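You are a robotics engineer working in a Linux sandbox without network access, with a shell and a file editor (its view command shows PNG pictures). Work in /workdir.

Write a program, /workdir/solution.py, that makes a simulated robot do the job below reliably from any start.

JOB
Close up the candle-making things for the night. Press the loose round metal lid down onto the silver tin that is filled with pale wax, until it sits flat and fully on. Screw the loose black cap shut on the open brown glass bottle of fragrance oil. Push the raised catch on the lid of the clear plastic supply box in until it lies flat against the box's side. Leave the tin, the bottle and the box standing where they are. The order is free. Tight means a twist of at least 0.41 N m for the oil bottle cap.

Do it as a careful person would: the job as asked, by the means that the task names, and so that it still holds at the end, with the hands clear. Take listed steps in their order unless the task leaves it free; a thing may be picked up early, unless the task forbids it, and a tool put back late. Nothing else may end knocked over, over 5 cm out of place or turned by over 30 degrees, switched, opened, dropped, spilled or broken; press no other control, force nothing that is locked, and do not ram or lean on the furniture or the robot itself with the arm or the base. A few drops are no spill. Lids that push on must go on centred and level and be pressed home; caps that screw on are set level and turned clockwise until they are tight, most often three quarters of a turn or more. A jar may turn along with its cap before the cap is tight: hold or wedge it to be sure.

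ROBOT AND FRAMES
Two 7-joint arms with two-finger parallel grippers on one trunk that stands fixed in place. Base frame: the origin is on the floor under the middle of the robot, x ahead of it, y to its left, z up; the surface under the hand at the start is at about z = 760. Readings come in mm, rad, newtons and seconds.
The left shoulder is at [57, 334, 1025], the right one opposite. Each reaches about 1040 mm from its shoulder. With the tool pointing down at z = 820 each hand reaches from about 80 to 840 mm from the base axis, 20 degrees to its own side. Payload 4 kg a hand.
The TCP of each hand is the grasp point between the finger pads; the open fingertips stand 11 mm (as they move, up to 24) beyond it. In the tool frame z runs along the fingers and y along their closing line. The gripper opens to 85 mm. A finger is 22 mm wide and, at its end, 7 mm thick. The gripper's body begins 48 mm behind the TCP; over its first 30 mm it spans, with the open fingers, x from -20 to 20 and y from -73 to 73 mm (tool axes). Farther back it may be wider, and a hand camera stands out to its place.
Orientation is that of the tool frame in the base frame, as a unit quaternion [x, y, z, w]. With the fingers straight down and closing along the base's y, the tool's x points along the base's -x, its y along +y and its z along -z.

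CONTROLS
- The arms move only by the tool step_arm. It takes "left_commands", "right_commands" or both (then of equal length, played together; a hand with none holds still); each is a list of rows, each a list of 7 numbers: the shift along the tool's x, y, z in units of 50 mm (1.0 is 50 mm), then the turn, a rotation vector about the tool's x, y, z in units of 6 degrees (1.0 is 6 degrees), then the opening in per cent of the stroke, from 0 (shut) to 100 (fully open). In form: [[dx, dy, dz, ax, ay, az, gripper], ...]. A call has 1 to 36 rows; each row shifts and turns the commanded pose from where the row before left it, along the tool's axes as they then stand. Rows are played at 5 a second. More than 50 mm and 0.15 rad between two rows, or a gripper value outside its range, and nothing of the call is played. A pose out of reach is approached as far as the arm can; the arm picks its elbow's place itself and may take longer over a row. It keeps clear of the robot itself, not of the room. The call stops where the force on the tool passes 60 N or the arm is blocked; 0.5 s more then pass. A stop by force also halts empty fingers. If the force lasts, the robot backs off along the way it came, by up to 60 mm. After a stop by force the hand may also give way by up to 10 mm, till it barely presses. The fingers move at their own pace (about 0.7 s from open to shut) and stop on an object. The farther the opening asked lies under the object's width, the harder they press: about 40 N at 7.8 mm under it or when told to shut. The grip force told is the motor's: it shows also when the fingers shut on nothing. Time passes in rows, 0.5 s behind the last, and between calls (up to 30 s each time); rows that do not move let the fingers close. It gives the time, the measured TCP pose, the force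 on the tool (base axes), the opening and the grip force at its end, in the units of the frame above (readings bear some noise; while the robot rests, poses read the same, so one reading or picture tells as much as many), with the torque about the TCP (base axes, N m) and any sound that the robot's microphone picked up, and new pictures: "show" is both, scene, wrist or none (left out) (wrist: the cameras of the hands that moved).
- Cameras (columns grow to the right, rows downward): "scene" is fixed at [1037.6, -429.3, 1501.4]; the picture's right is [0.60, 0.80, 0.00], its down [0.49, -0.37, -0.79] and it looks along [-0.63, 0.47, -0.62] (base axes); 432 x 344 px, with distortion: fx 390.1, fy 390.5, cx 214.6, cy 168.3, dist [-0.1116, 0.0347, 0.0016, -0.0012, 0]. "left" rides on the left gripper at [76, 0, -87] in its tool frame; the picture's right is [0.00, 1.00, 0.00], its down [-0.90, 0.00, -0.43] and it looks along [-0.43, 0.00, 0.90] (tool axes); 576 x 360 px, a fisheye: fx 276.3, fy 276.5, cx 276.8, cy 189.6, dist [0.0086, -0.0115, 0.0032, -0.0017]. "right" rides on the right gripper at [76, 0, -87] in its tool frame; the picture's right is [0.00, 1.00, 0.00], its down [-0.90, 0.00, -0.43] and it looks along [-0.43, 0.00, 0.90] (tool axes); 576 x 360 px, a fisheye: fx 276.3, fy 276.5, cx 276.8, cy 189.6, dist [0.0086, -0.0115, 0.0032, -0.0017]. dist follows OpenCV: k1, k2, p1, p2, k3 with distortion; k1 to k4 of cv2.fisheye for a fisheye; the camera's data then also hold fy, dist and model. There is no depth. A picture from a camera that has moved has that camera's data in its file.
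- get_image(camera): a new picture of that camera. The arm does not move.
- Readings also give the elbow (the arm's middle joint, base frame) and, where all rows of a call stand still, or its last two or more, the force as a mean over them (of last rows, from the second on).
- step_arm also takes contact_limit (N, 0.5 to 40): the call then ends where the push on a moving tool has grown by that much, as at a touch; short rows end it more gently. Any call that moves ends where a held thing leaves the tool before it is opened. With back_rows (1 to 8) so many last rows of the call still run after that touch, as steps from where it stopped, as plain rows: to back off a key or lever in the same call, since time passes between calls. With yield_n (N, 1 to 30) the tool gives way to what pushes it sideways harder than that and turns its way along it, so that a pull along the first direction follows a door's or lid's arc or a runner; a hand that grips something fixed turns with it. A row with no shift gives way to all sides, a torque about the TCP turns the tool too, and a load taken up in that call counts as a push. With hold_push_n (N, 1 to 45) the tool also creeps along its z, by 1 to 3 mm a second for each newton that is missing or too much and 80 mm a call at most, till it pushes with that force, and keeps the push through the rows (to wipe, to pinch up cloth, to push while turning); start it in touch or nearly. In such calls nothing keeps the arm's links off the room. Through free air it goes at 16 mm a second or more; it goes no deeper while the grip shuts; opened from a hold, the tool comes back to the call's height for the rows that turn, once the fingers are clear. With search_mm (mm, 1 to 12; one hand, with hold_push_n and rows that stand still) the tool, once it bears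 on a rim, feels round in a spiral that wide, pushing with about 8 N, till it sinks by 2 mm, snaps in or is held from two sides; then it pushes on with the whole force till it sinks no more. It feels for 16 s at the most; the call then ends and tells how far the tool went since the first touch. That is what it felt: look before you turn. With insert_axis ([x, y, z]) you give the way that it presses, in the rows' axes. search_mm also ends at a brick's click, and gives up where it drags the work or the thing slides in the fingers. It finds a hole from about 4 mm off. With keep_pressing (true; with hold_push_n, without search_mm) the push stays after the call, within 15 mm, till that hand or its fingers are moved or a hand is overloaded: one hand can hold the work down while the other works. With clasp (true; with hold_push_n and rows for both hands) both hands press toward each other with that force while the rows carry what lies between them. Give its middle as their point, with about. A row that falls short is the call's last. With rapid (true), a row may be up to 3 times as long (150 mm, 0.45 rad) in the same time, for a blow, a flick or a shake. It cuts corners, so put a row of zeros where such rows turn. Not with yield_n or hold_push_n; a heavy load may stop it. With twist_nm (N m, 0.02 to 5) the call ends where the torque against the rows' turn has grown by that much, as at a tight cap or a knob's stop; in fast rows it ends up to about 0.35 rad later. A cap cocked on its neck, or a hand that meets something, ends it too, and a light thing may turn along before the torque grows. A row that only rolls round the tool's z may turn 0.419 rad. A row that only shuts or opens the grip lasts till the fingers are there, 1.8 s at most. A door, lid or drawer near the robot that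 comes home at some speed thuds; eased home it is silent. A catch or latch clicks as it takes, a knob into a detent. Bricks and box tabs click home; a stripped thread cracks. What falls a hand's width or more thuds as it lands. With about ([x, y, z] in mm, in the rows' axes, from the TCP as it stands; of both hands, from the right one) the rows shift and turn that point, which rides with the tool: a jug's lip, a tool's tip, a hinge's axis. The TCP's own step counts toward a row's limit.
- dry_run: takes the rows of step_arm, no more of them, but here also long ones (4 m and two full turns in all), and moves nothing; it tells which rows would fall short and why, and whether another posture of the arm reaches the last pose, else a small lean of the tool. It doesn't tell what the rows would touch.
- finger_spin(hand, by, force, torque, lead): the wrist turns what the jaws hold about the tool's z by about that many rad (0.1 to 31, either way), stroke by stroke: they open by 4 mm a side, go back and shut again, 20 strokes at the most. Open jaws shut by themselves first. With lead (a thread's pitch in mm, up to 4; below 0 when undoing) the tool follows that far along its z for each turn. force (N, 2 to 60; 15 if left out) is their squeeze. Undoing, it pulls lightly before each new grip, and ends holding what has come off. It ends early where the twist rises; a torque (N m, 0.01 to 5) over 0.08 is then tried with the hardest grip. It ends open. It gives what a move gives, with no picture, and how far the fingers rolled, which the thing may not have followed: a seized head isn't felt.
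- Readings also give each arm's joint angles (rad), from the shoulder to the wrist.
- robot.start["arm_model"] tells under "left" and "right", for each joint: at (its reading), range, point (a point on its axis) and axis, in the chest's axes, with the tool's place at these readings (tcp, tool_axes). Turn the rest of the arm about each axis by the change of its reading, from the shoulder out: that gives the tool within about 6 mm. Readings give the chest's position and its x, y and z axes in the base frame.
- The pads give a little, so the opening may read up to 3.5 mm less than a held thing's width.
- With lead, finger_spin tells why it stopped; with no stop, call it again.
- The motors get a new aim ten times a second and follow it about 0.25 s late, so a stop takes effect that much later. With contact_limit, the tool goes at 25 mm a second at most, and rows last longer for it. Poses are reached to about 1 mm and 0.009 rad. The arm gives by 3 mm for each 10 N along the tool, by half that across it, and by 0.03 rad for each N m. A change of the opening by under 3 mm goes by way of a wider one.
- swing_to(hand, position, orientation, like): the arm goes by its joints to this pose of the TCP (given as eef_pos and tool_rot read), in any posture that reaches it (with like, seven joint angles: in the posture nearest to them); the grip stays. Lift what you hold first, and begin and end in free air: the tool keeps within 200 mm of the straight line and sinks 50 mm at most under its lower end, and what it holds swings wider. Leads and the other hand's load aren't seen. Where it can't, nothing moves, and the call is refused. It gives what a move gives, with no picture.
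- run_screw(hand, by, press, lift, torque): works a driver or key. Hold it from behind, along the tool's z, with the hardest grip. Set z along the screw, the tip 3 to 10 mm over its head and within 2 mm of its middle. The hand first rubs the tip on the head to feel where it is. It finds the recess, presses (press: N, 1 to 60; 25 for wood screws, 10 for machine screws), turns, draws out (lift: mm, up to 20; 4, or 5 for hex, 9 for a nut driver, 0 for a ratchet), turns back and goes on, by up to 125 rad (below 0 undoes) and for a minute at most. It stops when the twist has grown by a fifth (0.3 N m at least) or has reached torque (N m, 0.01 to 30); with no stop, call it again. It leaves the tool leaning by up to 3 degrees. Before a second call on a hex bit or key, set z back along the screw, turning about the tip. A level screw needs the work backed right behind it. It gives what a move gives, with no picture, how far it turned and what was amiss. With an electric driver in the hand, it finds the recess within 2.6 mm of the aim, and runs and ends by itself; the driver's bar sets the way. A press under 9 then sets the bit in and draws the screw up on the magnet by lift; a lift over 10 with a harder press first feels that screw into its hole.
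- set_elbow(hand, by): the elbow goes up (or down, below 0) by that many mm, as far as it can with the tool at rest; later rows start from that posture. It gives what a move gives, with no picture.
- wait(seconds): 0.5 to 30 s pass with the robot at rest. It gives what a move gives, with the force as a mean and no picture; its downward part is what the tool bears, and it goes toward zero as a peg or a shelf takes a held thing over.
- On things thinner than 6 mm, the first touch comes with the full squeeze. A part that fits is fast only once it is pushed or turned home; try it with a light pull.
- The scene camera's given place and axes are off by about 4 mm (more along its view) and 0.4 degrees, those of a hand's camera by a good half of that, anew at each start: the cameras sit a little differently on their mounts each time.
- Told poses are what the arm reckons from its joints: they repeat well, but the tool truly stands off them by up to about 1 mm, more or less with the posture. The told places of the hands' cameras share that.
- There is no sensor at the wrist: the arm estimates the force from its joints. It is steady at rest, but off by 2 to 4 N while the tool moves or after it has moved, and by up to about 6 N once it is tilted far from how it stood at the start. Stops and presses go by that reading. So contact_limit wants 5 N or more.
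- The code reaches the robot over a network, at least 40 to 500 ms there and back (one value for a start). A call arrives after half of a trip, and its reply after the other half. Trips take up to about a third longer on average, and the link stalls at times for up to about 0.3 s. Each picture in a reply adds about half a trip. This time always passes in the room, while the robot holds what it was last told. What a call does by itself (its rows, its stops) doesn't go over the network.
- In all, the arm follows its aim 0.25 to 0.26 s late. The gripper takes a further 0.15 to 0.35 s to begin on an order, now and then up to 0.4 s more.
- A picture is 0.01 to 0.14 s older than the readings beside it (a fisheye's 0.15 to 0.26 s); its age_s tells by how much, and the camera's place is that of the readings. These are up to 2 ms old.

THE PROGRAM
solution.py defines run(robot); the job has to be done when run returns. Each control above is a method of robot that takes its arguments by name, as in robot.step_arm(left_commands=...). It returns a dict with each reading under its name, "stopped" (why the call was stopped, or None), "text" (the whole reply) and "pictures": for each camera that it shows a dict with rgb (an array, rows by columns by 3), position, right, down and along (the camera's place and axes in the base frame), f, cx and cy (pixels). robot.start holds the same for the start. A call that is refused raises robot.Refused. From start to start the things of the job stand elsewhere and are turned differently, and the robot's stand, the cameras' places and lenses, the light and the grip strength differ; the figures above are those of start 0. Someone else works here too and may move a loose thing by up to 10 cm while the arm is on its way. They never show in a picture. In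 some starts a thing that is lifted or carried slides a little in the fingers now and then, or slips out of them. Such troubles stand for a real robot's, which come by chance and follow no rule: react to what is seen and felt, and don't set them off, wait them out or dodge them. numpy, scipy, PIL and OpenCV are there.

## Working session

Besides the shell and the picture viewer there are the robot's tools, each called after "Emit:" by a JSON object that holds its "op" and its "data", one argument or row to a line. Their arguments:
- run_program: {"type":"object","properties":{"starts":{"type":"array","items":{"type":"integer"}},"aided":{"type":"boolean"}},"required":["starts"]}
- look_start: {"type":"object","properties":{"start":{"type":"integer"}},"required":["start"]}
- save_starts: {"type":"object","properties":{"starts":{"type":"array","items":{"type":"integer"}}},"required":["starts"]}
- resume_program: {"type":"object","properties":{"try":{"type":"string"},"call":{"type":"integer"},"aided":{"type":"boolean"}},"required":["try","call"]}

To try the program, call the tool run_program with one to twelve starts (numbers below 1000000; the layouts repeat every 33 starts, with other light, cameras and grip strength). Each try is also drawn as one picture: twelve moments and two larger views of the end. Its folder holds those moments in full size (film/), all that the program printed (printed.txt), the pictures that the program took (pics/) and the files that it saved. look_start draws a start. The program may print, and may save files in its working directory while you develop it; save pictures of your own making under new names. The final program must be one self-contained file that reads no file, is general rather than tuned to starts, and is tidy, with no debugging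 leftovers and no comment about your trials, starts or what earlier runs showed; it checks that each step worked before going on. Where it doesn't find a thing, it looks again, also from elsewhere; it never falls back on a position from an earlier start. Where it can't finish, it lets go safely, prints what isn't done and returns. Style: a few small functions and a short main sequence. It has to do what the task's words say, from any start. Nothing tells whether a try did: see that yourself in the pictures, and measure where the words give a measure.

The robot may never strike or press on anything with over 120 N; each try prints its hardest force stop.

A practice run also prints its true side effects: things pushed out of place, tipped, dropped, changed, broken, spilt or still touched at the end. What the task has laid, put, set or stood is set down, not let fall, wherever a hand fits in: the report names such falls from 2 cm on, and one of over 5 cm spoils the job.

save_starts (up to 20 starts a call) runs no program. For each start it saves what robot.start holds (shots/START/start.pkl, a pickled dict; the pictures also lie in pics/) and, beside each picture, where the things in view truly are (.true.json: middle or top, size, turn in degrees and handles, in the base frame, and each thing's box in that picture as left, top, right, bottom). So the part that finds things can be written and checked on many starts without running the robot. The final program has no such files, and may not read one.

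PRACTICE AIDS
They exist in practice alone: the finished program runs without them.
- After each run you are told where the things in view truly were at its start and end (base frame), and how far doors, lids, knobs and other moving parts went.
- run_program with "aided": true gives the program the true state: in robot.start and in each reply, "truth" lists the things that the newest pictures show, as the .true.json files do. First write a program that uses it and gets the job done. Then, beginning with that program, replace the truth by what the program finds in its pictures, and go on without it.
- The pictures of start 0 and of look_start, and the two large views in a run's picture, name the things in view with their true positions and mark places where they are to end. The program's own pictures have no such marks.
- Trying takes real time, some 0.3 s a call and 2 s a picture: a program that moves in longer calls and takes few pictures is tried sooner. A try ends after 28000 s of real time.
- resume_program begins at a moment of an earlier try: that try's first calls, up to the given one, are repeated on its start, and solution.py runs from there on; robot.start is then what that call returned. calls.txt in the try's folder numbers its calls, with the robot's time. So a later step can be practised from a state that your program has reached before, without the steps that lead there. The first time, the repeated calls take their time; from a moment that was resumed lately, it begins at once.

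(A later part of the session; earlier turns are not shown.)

Emit:
{"op": "run_program", "data": {
  "starts": [3,4,5,6,7,8,10,11,13,14,16,32],
  "aided": true
}}

```text
start 3: the program ran to its end; ended at 456 s after 290 calls; force stops 0; side effects: none; picture: runs/028_start3/film.png
truly, at the start (base frame, mm): lavender tin candle middle [712.0, 35.0, 782.0], turned 123.0 degrees; fragrance oil bottle middle [588.0, -75.0, 800.0], turned -108.0 degrees; supply box catch middle [598.0, -220.0, 813.0], turned to 80.0 degrees (shut 0.0, open 80.0); dye bottle cap middle [639.0, -289.0, 805.0], turned -176.0 degrees; dye bottle middle [638.0, -272.0, 805.0], turned -176.0 degrees; tin lid middle [580.0, 200.0, 766.0], turned -90.0 degrees; supply box lid middle [669.0, -220.0, 829.0], turned to -0.0 degrees (shut 0.0, open 115.0); dye bottle cap middle [630.0, -294.0, 774.0], turned 3.0 degrees; dye bottle cap middle [637.0, -217.0, 805.0], turned -178.0 degrees; dye bottle middle [629.0, -277.0, 774.0], turned 3.0 degrees; long tealight wick middle [672.0, -260.0, 810.0], turned -90.0 degrees; oil bottle cap middle [580.0, 30.0, 766.0], turned -90.0 degrees; dye bottle cap middle [657.0, -298.0, 774.0], turned 2.0 degrees; dye bottle middle [637.0, -200.0, 805.0], turned -178.0 degrees; long tealight wick middle [700.0, -282.0, 810.0], turned -90.0 degrees; dye bottle middle [657.0, -281.0, 774.0], turned 2.0 degrees
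truly, at the end (base frame, mm): lavender tin candle middle [717.0, 33.0, 782.0], turned 108.0 degrees; fragrance oil bottle middle [588.0, -74.0, 800.0], turned -122.0 degrees; supply box catch middle [607.0, -222.0, 804.0], turned to -0.0 degrees (shut 0.0, open 80.0); dye bottle cap middle [643.0, -291.0, 805.0], turned -176.0 degrees; dye bottle middle [641.0, -273.0, 805.0], turned -176.0 degrees; dye bottle cap middle [641.0, -219.0, 805.0], turned -178.0 degrees; supply box lid middle [673.0, -222.0, 829.0], turned to -0.0 degrees (shut 0.0, open 115.0); dye bottle cap middle [634.0, -296.0, 774.0], turned 3.0 degrees; dye bottle middle [633.0, -279.0, 774.0], turned 3.0 degrees; dye bottle middle [640.0, -202.0, 805.0], turned -178.0 degrees; long tealight wick middle [676.0, -262.0, 810.0], turned -90.0 degrees; dye bottle cap middle [631.0, -235.0, 774.0], turned -178.0 degrees; dye bottle cap middle [661.0, -300.0, 774.0], turned 2.0 degrees; dye bottle middle [661.0, -282.0, 774.0], turned 2.0 degrees; dye bottle middle [630.0, -218.0, 774.0], turned -178.0 degrees; lift-out tray middle [673.0, -222.0, 804.0], turned -90.0 degrees
truly, parts that move: supply box catch turns from 0 (shut) to 80 (open) degrees: 80 at the start, -0 to 80 on the way, -0 at the end; supply box lid turns from 0 (shut) to 115 (open) degrees: -0 at the start, -0 to -0 on the way, -0 at the end

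start 4: the program ran to its end; ended at 410 s after 269 calls; force stops 0; side effects: none; picture: runs/028_start4/film.png
truly, at the start (base frame, mm): lavender tin candle middle [738.0, 269.0, 782.0], turned -99.0 degrees; fragrance oil bottle middle [744.0, -38.0, 800.0], turned 177.0 degrees; supply box catch middle [648.0, -220.0, 813.0], turned to 80.0 degrees (shut 0.0, open 80.0); tin lid middle [630.0, 200.0, 766.0], turned -90.0 degrees; oil bottle cap middle [630.0, 30.0, 766.0], turned -90.0 degrees; dye bottle middle [687.0, -199.0, 805.0], turned -178.0 degrees; long tealight wick middle [688.0, -148.0, 810.0], turned -90.0 degrees; dye bottle cap middle [687.0, -217.0, 805.0], turned -178.0 degrees; supply box lid middle [719.0, -220.0, 829.0], turned to -0.0 degrees (shut 0.0, open 115.0); dye bottle middle [688.0, -271.0, 805.0], turned -176.0 degrees; dye bottle middle [677.0, -215.0, 774.0], turned -178.0 degrees; dye bottle cap middle [684.0, -172.0, 774.0], turned 172.0 degrees; dye bottle cap middle [677.0, -233.0, 774.0], turned -178.0 degrees; dye bottle middle [687.0, -155.0, 774.0], turned 172.0 degrees; dye bottle cap middle [689.0, -289.0, 805.0], turned -176.0 degrees; dye bottle middle [729.0, -181.0, 805.0], turned 12.0 degrees
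truly, at the end (base frame, mm): lavender tin candle middle [737.0, 268.0, 782.0], turned -102.0 degrees; fragrance oil bottle middle [743.0, -36.0, 800.0], turned 166.0 degrees; supply box catch middle [657.0, -222.0, 804.0], turned to -0.0 degrees (shut 0.0, open 80.0); dye bottle cap middle [694.0, -289.0, 805.0], turned -174.0 degrees; dye bottle middle [692.0, -272.0, 805.0], turned -174.0 degrees; dye bottle cap middle [690.0, -218.0, 805.0], turned -176.0 degrees; dye bottle cap middle [685.0, -295.0, 774.0], turned 5.0 degrees; supply box lid middle [722.0, -220.0, 829.0], turned to -0.0 degrees (shut 0.0, open 115.0); dye bottle middle [684.0, -278.0, 774.0], turned 5.0 degrees; dye bottle middle [689.0, -201.0, 805.0], turned -176.0 degrees; dye bottle cap middle [680.0, -234.0, 774.0], turned -176.0 degrees; long tealight wick middle [726.0, -260.0, 810.0], turned -88.0 degrees; dye bottle middle [679.0, -217.0, 774.0], turned -176.0 degrees; tin lid middle [737.0, 268.0, 800.0], turned -72.0 degrees; dye bottle cap middle [713.0, -298.0, 774.0], turned 4.0 degrees; dye bottle middle [711.0, -281.0, 774.0], turned 4.0 degrees
truly, parts that move: supply box catch turns from 0 (shut) to 80 (open) degrees: 80 at the start, -0 to 80 on the way, -0 at the end; supply box lid turns from 0 (shut) to 115 (open) degrees: -0 at the start, -0 to -0 on the way, -0 at the end

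start 5: the program ran to its end; ended at 436 s after 267 calls; force stops 0; side effects: none; picture: runs/028_start5/film.png
truly, at the start (base frame, mm): lavender tin candle middle [795.0, 51.0, 782.0], turned 179.0 degrees; fragrance oil bottle middle [603.0, -76.0, 800.0], turned 66.0 degrees; supply box catch middle [648.0, -220.0, 813.0], turned to 80.0 degrees (shut 0.0, open 80.0); tin lid middle [630.0, 200.0, 766.0], turned -90.0 degrees; dye bottle cap middle [689.0, -289.0, 805.0], turned -176.0 degrees; dye bottle middle [688.0, -272.0, 805.0], turned -176.0 degrees; dye bottle cap middle [687.0, -217.0, 805.0], turned -178.0 degrees; supply box lid middle [719.0, -220.0, 829.0], turned to -0.0 degrees (shut 0.0, open 115.0); dye bottle middle [687.0, -200.0, 805.0], turned -178.0 degrees; oil bottle cap middle [630.0, 30.0, 766.0], turned -90.0 degrees; dye bottle cap middle [680.0, -294.0, 774.0], turned 3.0 degrees; dye bottle middle [679.0, -277.0, 774.0], turned 3.0 degrees; dye bottle middle [677.0, -216.0, 774.0], turned -178.0 degrees; long tealight wick middle [688.0, -148.0, 810.0], turned -90.0 degrees; lift-out tray middle [720.0, -220.0, 804.0], turned -90.0 degrees; dye bottle cap middle [707.0, -298.0, 774.0], turned 2.0 degrees
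truly, at the end (base frame, mm): lavender tin candle middle [806.0, 46.0, 782.0], turned 178.0 degrees; fragrance oil bottle middle [603.0, -80.0, 800.0], turned 50.0 degrees; supply box catch middle [657.0, -221.0, 804.0], turned to -0.0 degrees (shut 0.0, open 80.0); dye bottle cap middle [693.0, -289.0, 805.0], turned -175.0 degrees; dye bottle middle [691.0, -272.0, 805.0], turned -175.0 degrees; dye bottle cap middle [691.0, -217.0, 805.0], turned -177.0 degrees; dye bottle cap middle [684.0, -295.0, 774.0], turned 4.0 degrees; dye bottle middle [683.0, -277.0, 774.0], turned 4.0 degrees; supply box lid middle [722.0, -220.0, 829.0], turned to -0.0 degrees (shut 0.0, open 115.0); oil bottle cap middle [603.0, -80.0, 837.0], turned -111.0 degrees; dye bottle middle [690.0, -200.0, 805.0], turned -177.0 degrees; dye bottle cap middle [681.0, -234.0, 774.0], turned -177.0 degrees; long tealight wick middle [725.0, -260.0, 810.0], turned -89.0 degrees; dye bottle middle [680.0, -216.0, 774.0], turned -177.0 degrees; dye bottle cap middle [712.0, -298.0, 774.0], turned 3.0 degrees; dye bottle middle [711.0, -281.0, 774.0], turned 3.0 degrees
truly, parts that move: supply box catch turns from 0 (shut) to 80 (open) degrees: 80 at the start, -0 to 80 on the way, -0 at the end; supply box lid turns from 0 (shut) to 115 (open) degrees: -0 at the start, -0 to -0 on the way, -0 at the end

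start 6: the program ran to its end; ended at 500 s after 260 calls; force stops 0; side effects: none; picture: runs/028_start6/film.png
truly, at the start (base frame, mm): lavender tin candle middle [715.0, 51.0, 782.0], turned 103.0 degrees; fragrance oil bottle middle [635.0, -55.0, 800.0], turned -162.0 degrees; supply box catch middle [598.0, -270.0, 813.0], turned to 80.0 degrees (shut 0.0, open 80.0); tin lid middle [580.0, 150.0, 766.0], turned -90.0 degrees; oil bottle cap middle [580.0, -20.0, 766.0], turned -90.0 degrees; dye bottle middle [637.0, -249.0, 805.0], turned -178.0 degrees; dye bottle cap middle [637.0, -267.0, 805.0], turned -178.0 degrees; long tealight wick middle [638.0, -198.0, 810.0], turned -90.0 degrees; supply box lid middle [669.0, -270.0, 829.0], turned to -0.0 degrees (shut 0.0, open 115.0); dye bottle middle [638.0, -321.0, 805.0], turned -176.0 degrees; dye bottle cap middle [639.0, -339.0, 805.0], turned -176.0 degrees; dye bottle middle [627.0, -265.0, 774.0], turned -178.0 degrees; dye bottle cap middle [634.0, -222.0, 774.0], turned 172.0 degrees; dye bottle middle [679.0, -231.0, 805.0], turned 12.0 degrees; dye bottle middle [637.0, -205.0, 774.0], turned 172.0 degrees; dye bottle cap middle [682.0, -248.0, 805.0], turned 12.0 degrees
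truly, at the end (base frame, mm): lavender tin candle middle [720.0, 47.0, 782.0], turned 101.0 degrees; fragrance oil bottle middle [636.0, -55.0, 800.0], turned -161.0 degrees; supply box catch middle [608.0, -272.0, 804.0], turned to -0.0 degrees (shut 0.0, open 80.0); dye bottle middle [642.0, -323.0, 805.0], turned -176.0 degrees; dye bottle cap middle [643.0, -340.0, 805.0], turned -176.0 degrees; dye bottle cap middle [641.0, -268.0, 805.0], turned -177.0 degrees; supply box lid middle [673.0, -271.0, 829.0], turned to -0.0 degrees (shut 0.0, open 115.0); dye bottle middle [640.0, -251.0, 805.0], turned -177.0 degrees; dye bottle middle [633.0, -328.0, 774.0], turned 4.0 degrees; dye bottle cap middle [634.0, -345.0, 774.0], turned 4.0 degrees; dye bottle cap middle [631.0, -284.0, 774.0], turned -177.0 degrees; long tealight wick middle [676.0, -311.0, 810.0], turned -89.0 degrees; dye bottle middle [631.0, -267.0, 774.0], turned -177.0 degrees; long tealight wick middle [641.0, -200.0, 810.0], turned -89.0 degrees; lift-out tray middle [674.0, -271.0, 804.0], turned -89.0 degrees; dye bottle middle [661.0, -332.0, 774.0], turned 3.0 degrees
truly, parts that move: supply box catch turns from 0 (shut) to 80 (open) degrees: 80 at the start, -0 to 80 on the way, -0 at the end; supply box lid turns from 0 (shut) to 115 (open) degrees: -0 at the start, -0 to -0 on the way, -0 at the end

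start 7: the program ran to its end; ended at 620 s after 332 calls; force stops 0; side effects: none; picture: runs/028_start7/film.png
truly, at the start (base frame, mm): lavender tin candle middle [783.0, 149.0, 782.0], turned -172.0 degrees; fragrance oil bottle middle [782.0, 15.0, 800.0], turned -152.0 degrees; supply box catch middle [698.0, -220.0, 813.0], turned to 80.0 degrees (shut 0.0, open 80.0); dye bottle cap middle [737.0, -217.0, 805.0], turned -178.0 degrees; dye bottle middle [737.0, -200.0, 805.0], turned -178.0 degrees; dye bottle middle [738.0, -272.0, 805.0], turned -176.0 degrees; dye bottle cap middle [739.0, -289.0, 805.0], turned -176.0 degrees; supply box lid middle [769.0, -220.0, 829.0], turned to -0.0 degrees (shut 0.0, open 115.0); long tealight wick middle [738.0, -148.0, 810.0], turned -90.0 degrees; dye bottle middle [727.0, -216.0, 774.0], turned -178.0 degrees; dye bottle cap middle [727.0, -233.0, 774.0], turned -178.0 degrees; dye bottle middle [729.0, -277.0, 774.0], turned 3.0 degrees; dye bottle cap middle [730.0, -294.0, 774.0], turned 3.0 degrees; dye bottle cap middle [734.0, -172.0, 774.0], turned 172.0 degrees; lift-out tray middle [770.0, -220.0, 804.0], turned -90.0 degrees; dye bottle middle [737.0, -155.0, 774.0], turned 172.0 degrees
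truly, at the end (base frame, mm): lavender tin candle middle [788.0, 148.0, 782.0], turned -168.0 degrees; fragrance oil bottle middle [783.0, 16.0, 800.0], turned -155.0 degrees; supply box catch middle [707.0, -221.0, 804.0], turned to -0.0 degrees (shut 0.0, open 80.0); dye bottle cap middle [743.0, -289.0, 805.0], turned -175.0 degrees; dye bottle middle [742.0, -272.0, 805.0], turned -175.0 degrees; dye bottle cap middle [741.0, -217.0, 805.0], turned -177.0 degrees; dye bottle cap middle [734.0, -294.0, 774.0], turned 4.0 degrees; dye bottle middle [733.0, -277.0, 774.0], turned 4.0 degrees; dye bottle middle [740.0, -200.0, 805.0], turned -177.0 degrees; supply box lid middle [772.0, -220.0, 829.0], turned to -0.0 degrees (shut 0.0, open 115.0); dye bottle cap middle [731.0, -233.0, 774.0], turned -177.0 degrees; dye bottle middle [730.0, -216.0, 774.0], turned -177.0 degrees; long tealight wick middle [776.0, -260.0, 810.0], turned -89.0 degrees; dye bottle cap middle [762.0, -298.0, 774.0], turned 3.0 degrees; dye bottle middle [761.0, -281.0, 774.0], turned 3.0 degrees; long tealight wick middle [740.0, -149.0, 810.0], turned -89.0 degrees
truly, parts that move: supply box catch turns from 0 (shut) to 80 (open) degrees: 80 at the start, -0 to 80 on the way, -0 at the end; supply box lid turns from 0 (shut) to 115 (open) degrees: -0 at the start, -0 to -0 on the way, -0 at the end

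start 8: the program ran to its end; ended at 491 s after 277 calls; force stops 0; side effects: none; picture: runs/028_start8/film.png
truly, at the start (base frame, mm): lavender tin candle middle [727.0, 262.0, 782.0], turned 25.0 degrees; fragrance oil bottle middle [599.0, -60.0, 800.0], turned -80.0 degrees; supply box catch middle [648.0, -220.0, 813.0], turned to 80.0 degrees (shut 0.0, open 80.0); tin lid middle [630.0, 200.0, 766.0], turned -90.0 degrees; oil bottle cap middle [630.0, 30.0, 766.0], turned -90.0 degrees; dye bottle middle [687.0, -200.0, 805.0], turned -178.0 degrees; long tealight wick middle [688.0, -148.0, 810.0], turned -90.0 degrees; dye bottle cap middle [687.0, -217.0, 805.0], turned -178.0 degrees; supply box lid middle [719.0, -220.0, 829.0], turned to -0.0 degrees (shut 0.0, open 115.0); dye bottle middle [688.0, -272.0, 805.0], turned -176.0 degrees; dye bottle middle [677.0, -216.0, 774.0], turned -178.0 degrees; dye bottle cap middle [684.0, -172.0, 774.0], turned 172.0 degrees; dye bottle middle [687.0, -155.0, 774.0], turned 172.0 degrees; tabbed wick middle [836.0, 146.0, 790.0], turned -90.0 degrees; dye bottle cap middle [677.0, -233.0, 774.0], turned -178.0 degrees; dye bottle cap middle [689.0, -289.0, 805.0], turned -176.0 degrees
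truly, at the end (base frame, mm): lavender tin candle middle [732.0, 262.0, 782.0], turned 28.0 degrees; fragrance oil bottle middle [598.0, -60.0, 800.0], turned -94.0 degrees; supply box catch middle [658.0, -222.0, 804.0], turned to -0.0 degrees (shut 0.0, open 80.0); dye bottle cap middle [693.0, -290.0, 805.0], turned -176.0 degrees; dye bottle middle [692.0, -273.0, 805.0], turned -176.0 degrees; dye bottle cap middle [691.0, -218.0, 805.0], turned -178.0 degrees; dye bottle cap middle [684.0, -295.0, 774.0], turned 4.0 degrees; dye bottle middle [683.0, -278.0, 774.0], turned 4.0 degrees; supply box lid middle [723.0, -221.0, 829.0], turned to -0.0 degrees (shut 0.0, open 115.0); dye bottle middle [690.0, -201.0, 805.0], turned -178.0 degrees; dye bottle cap middle [681.0, -234.0, 774.0], turned -178.0 degrees; long tealight wick middle [726.0, -261.0, 810.0], turned -89.0 degrees; dye bottle middle [681.0, -217.0, 774.0], turned -178.0 degrees; oil bottle cap middle [598.0, -60.0, 837.0], turned -101.0 degrees; tin lid middle [732.0, 262.0, 800.0], turned -92.0 degrees; dye bottle cap middle [712.0, -299.0, 774.0], turned 3.0 degrees
truly, parts that move: supply box catch turns from 0 (shut) to 80 (open) degrees: 80 at the start, -0 to 80 on the way, -0 at the end; supply box lid turns from 0 (shut) to 115 (open) degrees: -0 at the start, -0 to -0 on the way, -0 at the end

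start 10: the program ran to its end; ended at 476 s after 300 calls; force stops 0; side effects: none; picture: runs/028_start10/film.png
truly, at the start (base frame, mm): lavender tin candle middle [828.0, 285.0, 782.0], turned -20.0 degrees; fragrance oil bottle middle [819.0, 156.0, 800.0], turned -49.0 degrees; supply box catch middle [698.0, -220.0, 813.0], turned to 80.0 degrees (shut 0.0, open 80.0); long tealight wick middle [738.0, -148.0, 810.0], turned -90.0 degrees; dye bottle middle [737.0, -200.0, 805.0], turned -178.0 degrees; dye bottle cap middle [737.0, -217.0, 805.0], turned -178.0 degrees; supply box lid middle [769.0, -220.0, 829.0], turned to -0.0 degrees (shut 0.0, open 115.0); dye bottle cap middle [734.0, -172.0, 774.0], turned 172.0 degrees; dye bottle middle [737.0, -155.0, 774.0], turned 172.0 degrees; dye bottle middle [727.0, -216.0, 774.0], turned -178.0 degrees; dye bottle middle [738.0, -272.0, 805.0], turned -176.0 degrees; dye bottle cap middle [727.0, -233.0, 774.0], turned -178.0 degrees; dye bottle middle [779.0, -181.0, 805.0], turned 12.0 degrees; dye bottle cap middle [739.0, -289.0, 805.0], turned -176.0 degrees; dye bottle cap middle [782.0, -198.0, 805.0], turned 12.0 degrees; oil bottle cap middle [680.0, 30.0, 766.0], turned -90.0 degrees
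truly, at the end (base frame, mm): lavender tin candle middle [828.0, 284.0, 782.0], turned -20.0 degrees; fragrance oil bottle middle [819.0, 156.0, 800.0], turned -58.0 degrees; supply box catch middle [708.0, -222.0, 804.0], turned to -0.0 degrees (shut 0.0, open 80.0); dye bottle cap middle [747.0, -289.0, 805.0], turned -174.0 degrees; dye bottle middle [745.0, -272.0, 805.0], turned -174.0 degrees; dye bottle cap middle [741.0, -217.0, 805.0], turned -175.0 degrees; dye bottle cap middle [738.0, -295.0, 774.0], turned 6.0 degrees; dye bottle middle [737.0, -278.0, 774.0], turned 6.0 degrees; dye bottle middle [740.0, -200.0, 805.0], turned -175.0 degrees; supply box lid middle [774.0, -219.0, 829.0], turned to -0.0 degrees (shut 0.0, open 115.0); dye bottle cap middle [732.0, -234.0, 774.0], turned -175.0 degrees; dye bottle middle [731.0, -217.0, 774.0], turned -175.0 degrees; long tealight wick middle [778.0, -259.0, 810.0], turned -87.0 degrees; dye bottle cap middle [766.0, -297.0, 774.0], turned 5.0 degrees; dye bottle middle [764.0, -280.0, 774.0], turned 5.0 degrees; long tealight wick middle [739.0, -149.0, 810.0], turned -87.0 degrees
truly, parts that move: supply box catch turns from 0 (shut) to 80 (open) degrees: 80 at the start, -0 to 80 on the way, -0 at the end; supply box lid turns from 0 (shut) to 115 (open) degrees: -0 at the start, -0 to -0 on the way, -0 at the end

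start 11: the program ran to its end; ended at 457 s after 259 calls; force stops 0; side effects: none; picture: runs/028_start11/film.png
truly, at the start (base frame, mm): lavender tin candle middle [765.0, 158.0, 782.0], turned -174.0 degrees; fragrance oil bottle middle [718.0, -91.0, 800.0], turned 162.0 degrees; supply box catch middle [698.0, -270.0, 813.0], turned to 80.0 degrees (shut 0.0, open 80.0); dye bottle middle [737.0, -250.0, 805.0], turned -178.0 degrees
truly, at the end (base frame, mm): lavender tin candle middle [770.0, 156.0, 782.0], turned -176.0 degrees; fragrance oil bottle middle [720.0, -90.0, 800.0], turned 163.0 degrees; supply box catch middle [708.0, -271.0, 804.0], turned to -0.0 degrees (shut 0.0, open 80.0); dye bottle middle [742.0, -322.0, 805.0], turned -175.0 degrees; dye bottle cap middle [743.0, -339.0, 805.0], turned -175.0 degrees; dye bottle cap middle [741.0, -267.0, 805.0], turned -177.0 degrees; dye bottle middle [740.0, -250.0, 805.0], turned -177.0 degrees; supply box lid middle [773.0, -270.0, 829.0], turned to -0.0 degrees (shut 0.0, open 115.0); dye bottle middle [734.0, -327.0, 774.0], turned 4.0 degrees; dye bottle cap middle [735.0, -344.0, 774.0], turned 4.0 degrees; dye bottle middle [730.0, -266.0, 774.0], turned -177.0 degrees; long tealight wick middle [741.0, -199.0, 810.0], turned -89.0 degrees; long tealight wick middle [776.0, -310.0, 810.0], turned -89.0 degrees; dye bottle cap middle [737.0, -223.0, 774.0], turned 173.0 degrees; lift-out tray middle [774.0, -270.0, 804.0], turned -89.0 degrees; dye bottle middle [761.0, -331.0, 774.0], turned 3.0 degrees
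truly, parts that move: supply box catch turns from 0 (shut) to 80 (open) degrees: 80 at the start, -0 to 80 on the way, -0 at the end; supply box lid turns from 0 (shut) to 115 (open) degrees: -0 at the start, -0 to -0 on the way, -0 at the end

start 13: the program ran to its end; ended at 510 s after 270 calls; force stops 0; side effects: none; picture: runs/028_start13/film.png
truly, at the start (base frame, mm): lavender tin candle middle [721.0, 278.0, 782.0], turned 91.0 degrees; fragrance oil bottle middle [640.0, 91.0, 800.0], turned 127.0 degrees; supply box catch middle [648.0, -220.0, 813.0], turned to 80.0 degrees (shut 0.0, open 80.0); dye bottle middle [687.0, -199.0, 805.0], turned -178.0 degrees; dye bottle cap middle [687.0, -217.0, 805.0], turned -178.0 degrees; dye bottle middle [688.0, -271.0, 805.0], turned -176.0 degrees; supply box lid middle [719.0, -220.0, 829.0], turned to -0.0 degrees (shut 0.0, open 115.0); dye bottle cap middle [689.0, -289.0, 805.0], turned -176.0 degrees; dye bottle middle [677.0, -215.0, 774.0], turned -178.0 degrees; tin lid middle [630.0, 200.0, 766.0], turned -90.0 degrees; dye bottle cap middle [684.0, -172.0, 774.0], turned 172.0 degrees; dye bottle middle [679.0, -276.0, 774.0], turned 3.0 degrees; dye bottle middle [687.0, -155.0, 774.0], turned 172.0 degrees; dye bottle middle [729.0, -181.0, 805.0], turned 12.0 degrees; lift-out tray middle [720.0, -220.0, 804.0], turned -90.0 degrees; dye bottle cap middle [680.0, -294.0, 774.0], turned 3.0 degrees
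truly, at the end (base frame, mm): lavender tin candle middle [726.0, 278.0, 782.0], turned 90.0 degrees; fragrance oil bottle middle [640.0, 92.0, 800.0], turned 128.0 degrees; supply box catch middle [660.0, -222.0, 804.0], turned to -0.0 degrees (shut 0.0, open 80.0); dye bottle cap middle [697.0, -290.0, 805.0], turned -175.0 degrees; dye bottle middle [696.0, -273.0, 805.0], turned -175.0 degrees; dye bottle cap middle [694.0, -218.0, 805.0], turned -177.0 degrees; dye bottle cap middle [688.0, -295.0, 774.0], turned 4.0 degrees; dye bottle middle [687.0, -278.0, 774.0], turned 4.0 degrees; supply box lid middle [726.0, -221.0, 829.0], turned to -0.0 degrees (shut 0.0, open 115.0); dye bottle middle [693.0, -201.0, 805.0], turned -177.0 degrees; tin lid middle [726.0, 278.0, 800.0], turned -91.0 degrees; oil bottle cap middle [640.0, 92.0, 837.0], turned -100.0 degrees; dye bottle cap middle [684.0, -234.0, 774.0], turned -177.0 degrees; long tealight wick middle [729.0, -261.0, 810.0], turned -89.0 degrees; dye bottle middle [683.0, -217.0, 774.0], turned -177.0 degrees; dye bottle cap middle [716.0, -299.0, 774.0], turned 3.0 degrees
truly, parts that move: supply box catch turns from 0 (shut) to 80 (open) degrees: 80 at the start, -0 to 80 on the way, -0 at the end; supply box lid turns from 0 (shut) to 115 (open) degrees: -0 at the start, -0 to -0 on the way, -0 at the end

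start 14: the program ran to its end; ended at 446 s after 305 calls; force stops 0; side effects: none; picture: runs/028_start14/film.png
truly, at the start (base frame, mm): lavender tin candle middle [582.0, 300.0, 782.0], turned -151.0 degrees; fragrance oil bottle middle [795.0, 12.0, 800.0], turned -55.0 degrees; supply box catch middle [648.0, -220.0, 813.0], turned to 80.0 degrees (shut 0.0, open 80.0); dye bottle cap middle [687.0, -217.0, 805.0], turned -178.0 degrees; dye bottle middle [687.0, -199.0, 805.0], turned -178.0 degrees; dye bottle middle [688.0, -271.0, 805.0], turned -176.0 degrees; supply box lid middle [719.0, -220.0, 829.0], turned to -0.0 degrees (shut 0.0, open 115.0); dye bottle cap middle [689.0, -289.0, 805.0], turned -176.0 degrees; long tealight wick middle [688.0, -148.0, 810.0], turned -90.0 degrees; dye bottle middle [677.0, -215.0, 774.0], turned -178.0 degrees; dye bottle cap middle [677.0, -233.0, 774.0], turned -178.0 degrees; dye bottle middle [679.0, -276.0, 774.0], turned 3.0 degrees; dye bottle cap middle [680.0, -294.0, 774.0], turned 3.0 degrees; dye bottle cap middle [684.0, -172.0, 774.0], turned 172.0 degrees; long tealight wick middle [722.0, -260.0, 810.0], turned -90.0 degrees; lift-out tray middle [720.0, -220.0, 804.0], turned -90.0 degrees
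truly, at the end (base frame, mm): lavender tin candle middle [585.0, 300.0, 782.0], turned -157.0 degrees; fragrance oil bottle middle [795.0, 15.0, 800.0], turned -77.0 degrees; supply box catch middle [658.0, -222.0, 804.0], turned to -0.0 degrees (shut 0.0, open 80.0); tin lid middle [585.0, 300.0, 800.0], turned -68.0 degrees; dye bottle cap middle [693.0, -290.0, 805.0], turned -175.0 degrees; dye bottle middle [692.0, -273.0, 805.0], turned -175.0 degrees; dye bottle cap middle [691.0, -218.0, 805.0], turned -177.0 degrees; dye bottle cap middle [685.0, -295.0, 774.0], turned 4.0 degrees; dye bottle middle [684.0, -278.0, 774.0], turned 4.0 degrees; supply box lid middle [723.0, -221.0, 829.0], turned to -0.0 degrees (shut 0.0, open 115.0); dye bottle middle [690.0, -201.0, 805.0], turned -177.0 degrees; dye bottle cap middle [681.0, -234.0, 774.0], turned -177.0 degrees; long tealight wick middle [726.0, -261.0, 810.0], turned -89.0 degrees; dye bottle middle [680.0, -217.0, 774.0], turned -177.0 degrees; dye bottle cap middle [712.0, -298.0, 774.0], turned 3.0 degrees; dye bottle middle [711.0, -281.0, 774.0], turned 3.0 degrees
truly, parts that move: supply box catch turns from 0 (shut) to 80 (open) degrees: 80 at the start, -0 to 80 on the way, -0 at the end; supply box lid turns from 0 (shut) to 115 (open) degrees: -0 at the start, -0 to -0 on the way, -0 at the end

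start 16: the program ran to its end; ended at 543 s after 355 calls; force stops 0; side effects: none; picture: runs/028_start16/film.png
truly, at the start (base frame, mm): lavender tin candle middle [688.0, 236.0, 782.0], turned -177.0 degrees; fragrance oil bottle middle [834.0, -122.0, 800.0], turned 16.0 degrees; supply box catch middle [698.0, -270.0, 813.0], turned to 80.0 degrees (shut 0.0, open 80.0); tin lid middle [680.0, 150.0, 766.0], turned -90.0 degrees; oil bottle cap middle [680.0, -20.0, 766.0], turned -90.0 degrees; long tealight wick middle [738.0, -198.0, 810.0], turned -90.0 degrees; dye bottle middle [737.0, -250.0, 805.0], turned -178.0 degrees; dye bottle cap middle [737.0, -267.0, 805.0], turned -178.0 degrees; dye bottle cap middle [734.0, -222.0, 774.0], turned 172.0 degrees; dye bottle middle [727.0, -266.0, 774.0], turned -178.0 degrees; dye bottle middle [737.0, -205.0, 774.0], turned 172.0 degrees; supply box lid middle [769.0, -270.0, 829.0], turned to -0.0 degrees (shut 0.0, open 115.0); dye bottle middle [738.0, -322.0, 805.0], turned -176.0 degrees; dye bottle cap middle [727.0, -283.0, 774.0], turned -178.0 degrees; dye bottle cap middle [739.0, -339.0, 805.0], turned -176.0 degrees; dye bottle middle [779.0, -231.0, 805.0], turned 12.0 degrees
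truly, at the end (base frame, mm): lavender tin candle middle [701.0, 232.0, 782.0], turned -158.0 degrees; fragrance oil bottle middle [835.0, -122.0, 800.0], turned 17.0 degrees; supply box catch middle [707.0, -271.0, 804.0], turned to -0.0 degrees (shut 0.0, open 80.0); tin lid middle [684.0, 235.0, 806.0], turned -138.0 degrees; dye bottle middle [741.0, -322.0, 805.0], turned -176.0 degrees; dye bottle cap middle [742.0, -339.0, 805.0], turned -176.0 degrees; dye bottle cap middle [740.0, -267.0, 805.0], turned -178.0 degrees; dye bottle middle [739.0, -250.0, 805.0], turned -178.0 degrees; supply box lid middle [772.0, -270.0, 829.0], turned to -0.0 degrees (shut 0.0, open 115.0); dye bottle middle [732.0, -327.0, 774.0], turned 4.0 degrees; dye bottle cap middle [730.0, -283.0, 774.0], turned -178.0 degrees; dye bottle cap middle [733.0, -344.0, 774.0], turned 4.0 degrees; dye bottle middle [729.0, -266.0, 774.0], turned -178.0 degrees; long tealight wick middle [740.0, -199.0, 810.0], turned -90.0 degrees; long tealight wick middle [775.0, -310.0, 810.0], turned -89.0 degrees; dye bottle cap middle [737.0, -223.0, 774.0], turned 172.0 degrees
truly, parts that move: supply box catch turns from 0 (shut) to 80 (open) degrees: 80 at the start, -0 to 80 on the way, -0 at the end; supply box lid turns from 0 (shut) to 115 (open) degrees: -0 at the start, -0 to -0 on the way, -0 at the end
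Trouble with pressing the lid on the tin: the lid is not over the tin's rim
Trouble with pressing the lid on the tin: the lid is not over the tin's rim
Trouble with pressing the lid on the tin: the lid is not over the tin's rim
Not done: pressing the lid on the tin

start 32: the program ran to its end; ended at 481 s after 262 calls; force stops 0; side effects: none; picture: runs/028_start32/film.png
truly, at the start (base frame, mm): lavender tin candle middle [659.0, 288.0, 782.0], turned 105.0 degrees; fragrance oil bottle middle [716.0, 181.0, 800.0], turned 44.0 degrees; supply box catch middle [598.0, -220.0, 813.0], turned to 80.0 degrees (shut 0.0, open 80.0); long tealight wick middle [638.0, -148.0, 810.0], turned -90.0 degrees; dye bottle middle [637.0, -200.0, 805.0], turned -178.0 degrees; tin lid middle [580.0, 200.0, 766.0], turned -90.0 degrees; dye bottle cap middle [637.0, -217.0, 805.0], turned -178.0 degrees; supply box lid middle [669.0, -220.0, 829.0], turned to -0.0 degrees (shut 0.0, open 115.0); dye bottle middle [679.0, -181.0, 805.0], turned 12.0 degrees; dye bottle middle [637.0, -155.0, 774.0], turned 172.0 degrees; oil bottle cap middle [580.0, 30.0, 766.0], turned -90.0 degrees; dye bottle cap middle [634.0, -172.0, 774.0], turned 172.0 degrees; dye bottle middle [638.0, -272.0, 805.0], turned -176.0 degrees; dye bottle middle [627.0, -216.0, 774.0], turned -178.0 degrees; dye bottle cap middle [682.0, -198.0, 805.0], turned 12.0 degrees; lift-out tray middle [670.0, -220.0, 804.0], turned -90.0 degrees
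truly, at the end (base frame, mm): lavender tin candle middle [661.0, 288.0, 782.0], turned 105.0 degrees; fragrance oil bottle middle [717.0, 181.0, 800.0], turned 47.0 degrees; supply box catch middle [608.0, -222.0, 804.0], turned to -0.0 degrees (shut 0.0, open 80.0); dye bottle cap middle [644.0, -290.0, 805.0], turned -175.0 degrees; dye bottle middle [643.0, -273.0, 805.0], turned -175.0 degrees; tin lid middle [661.0, 288.0, 800.0], turned -80.0 degrees; dye bottle cap middle [642.0, -218.0, 805.0], turned -177.0 degrees; supply box lid middle [674.0, -221.0, 829.0], turned to -0.0 degrees (shut 0.0, open 115.0); dye bottle cap middle [636.0, -295.0, 774.0], turned 4.0 degrees; dye bottle middle [635.0, -278.0, 774.0], turned 4.0 degrees; dye bottle middle [641.0, -201.0, 805.0], turned -177.0 degrees; long tealight wick middle [677.0, -261.0, 810.0], turned -89.0 degrees; dye bottle cap middle [632.0, -234.0, 774.0], turned -177.0 degrees; dye bottle cap middle [663.0, -299.0, 774.0], turned 3.0 degrees; dye bottle middle [631.0, -217.0, 774.0], turned -177.0 degrees; dye bottle middle [662.0, -282.0, 774.0], turned 3.0 degrees
truly, parts that move: supply box catch turns from 0 (shut) to 80 (open) degrees: 80 at the start, -0 to 80 on the way, -0 at the end; supply box lid turns from 0 (shut) to 115 (open) degrees: -0 at the start, -0 to -0 on the way, -0 at the end
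```

```bash
cd /workdir; ls; ls runs | tail -20; wc -l dev/*.py | tail -30
```

```text
__pycache__
dev
dev_bak1
pics
runs
shots
solution.py
start0
020_start3
021_start3
022_start3
023_start3
024_start3
025_start3
026_start3
027_start3
028_start10
028_start11
028_start13
028_start14
028_start16
028_start3
028_start32
028_start4
028_start5
028_start6
028_start7
028_start8
   15 dev/e7.py
   29 dev/e8.py
   14 dev/e9.py
    6 dev/geo.py
    9 dev/k1.py
   76 dev/lib.py
   22 dev/mont.py
   10 dev/mont2.py
   16 dev/p2.py
   14 dev/p3.py
   21 dev/pk.py
   23 dev/plan_test.py
    9 dev/sets.py
   15 dev/show.py
    6 dev/t.py
   15 dev/t2.py
   25 dev/t3.py
   33 dev/v1.py
   44 dev/v2.py
   35 dev/v3.py
    4 dev/vt.py
    8 dev/x1.py
   24 dev/x2.py
   14 dev/x3.py
   17 dev/x4.py
   17 dev/x5.py
   26 dev/x6.py
    9 dev/x_common.py
   58 dev/z_debug.py
 1749 total
```

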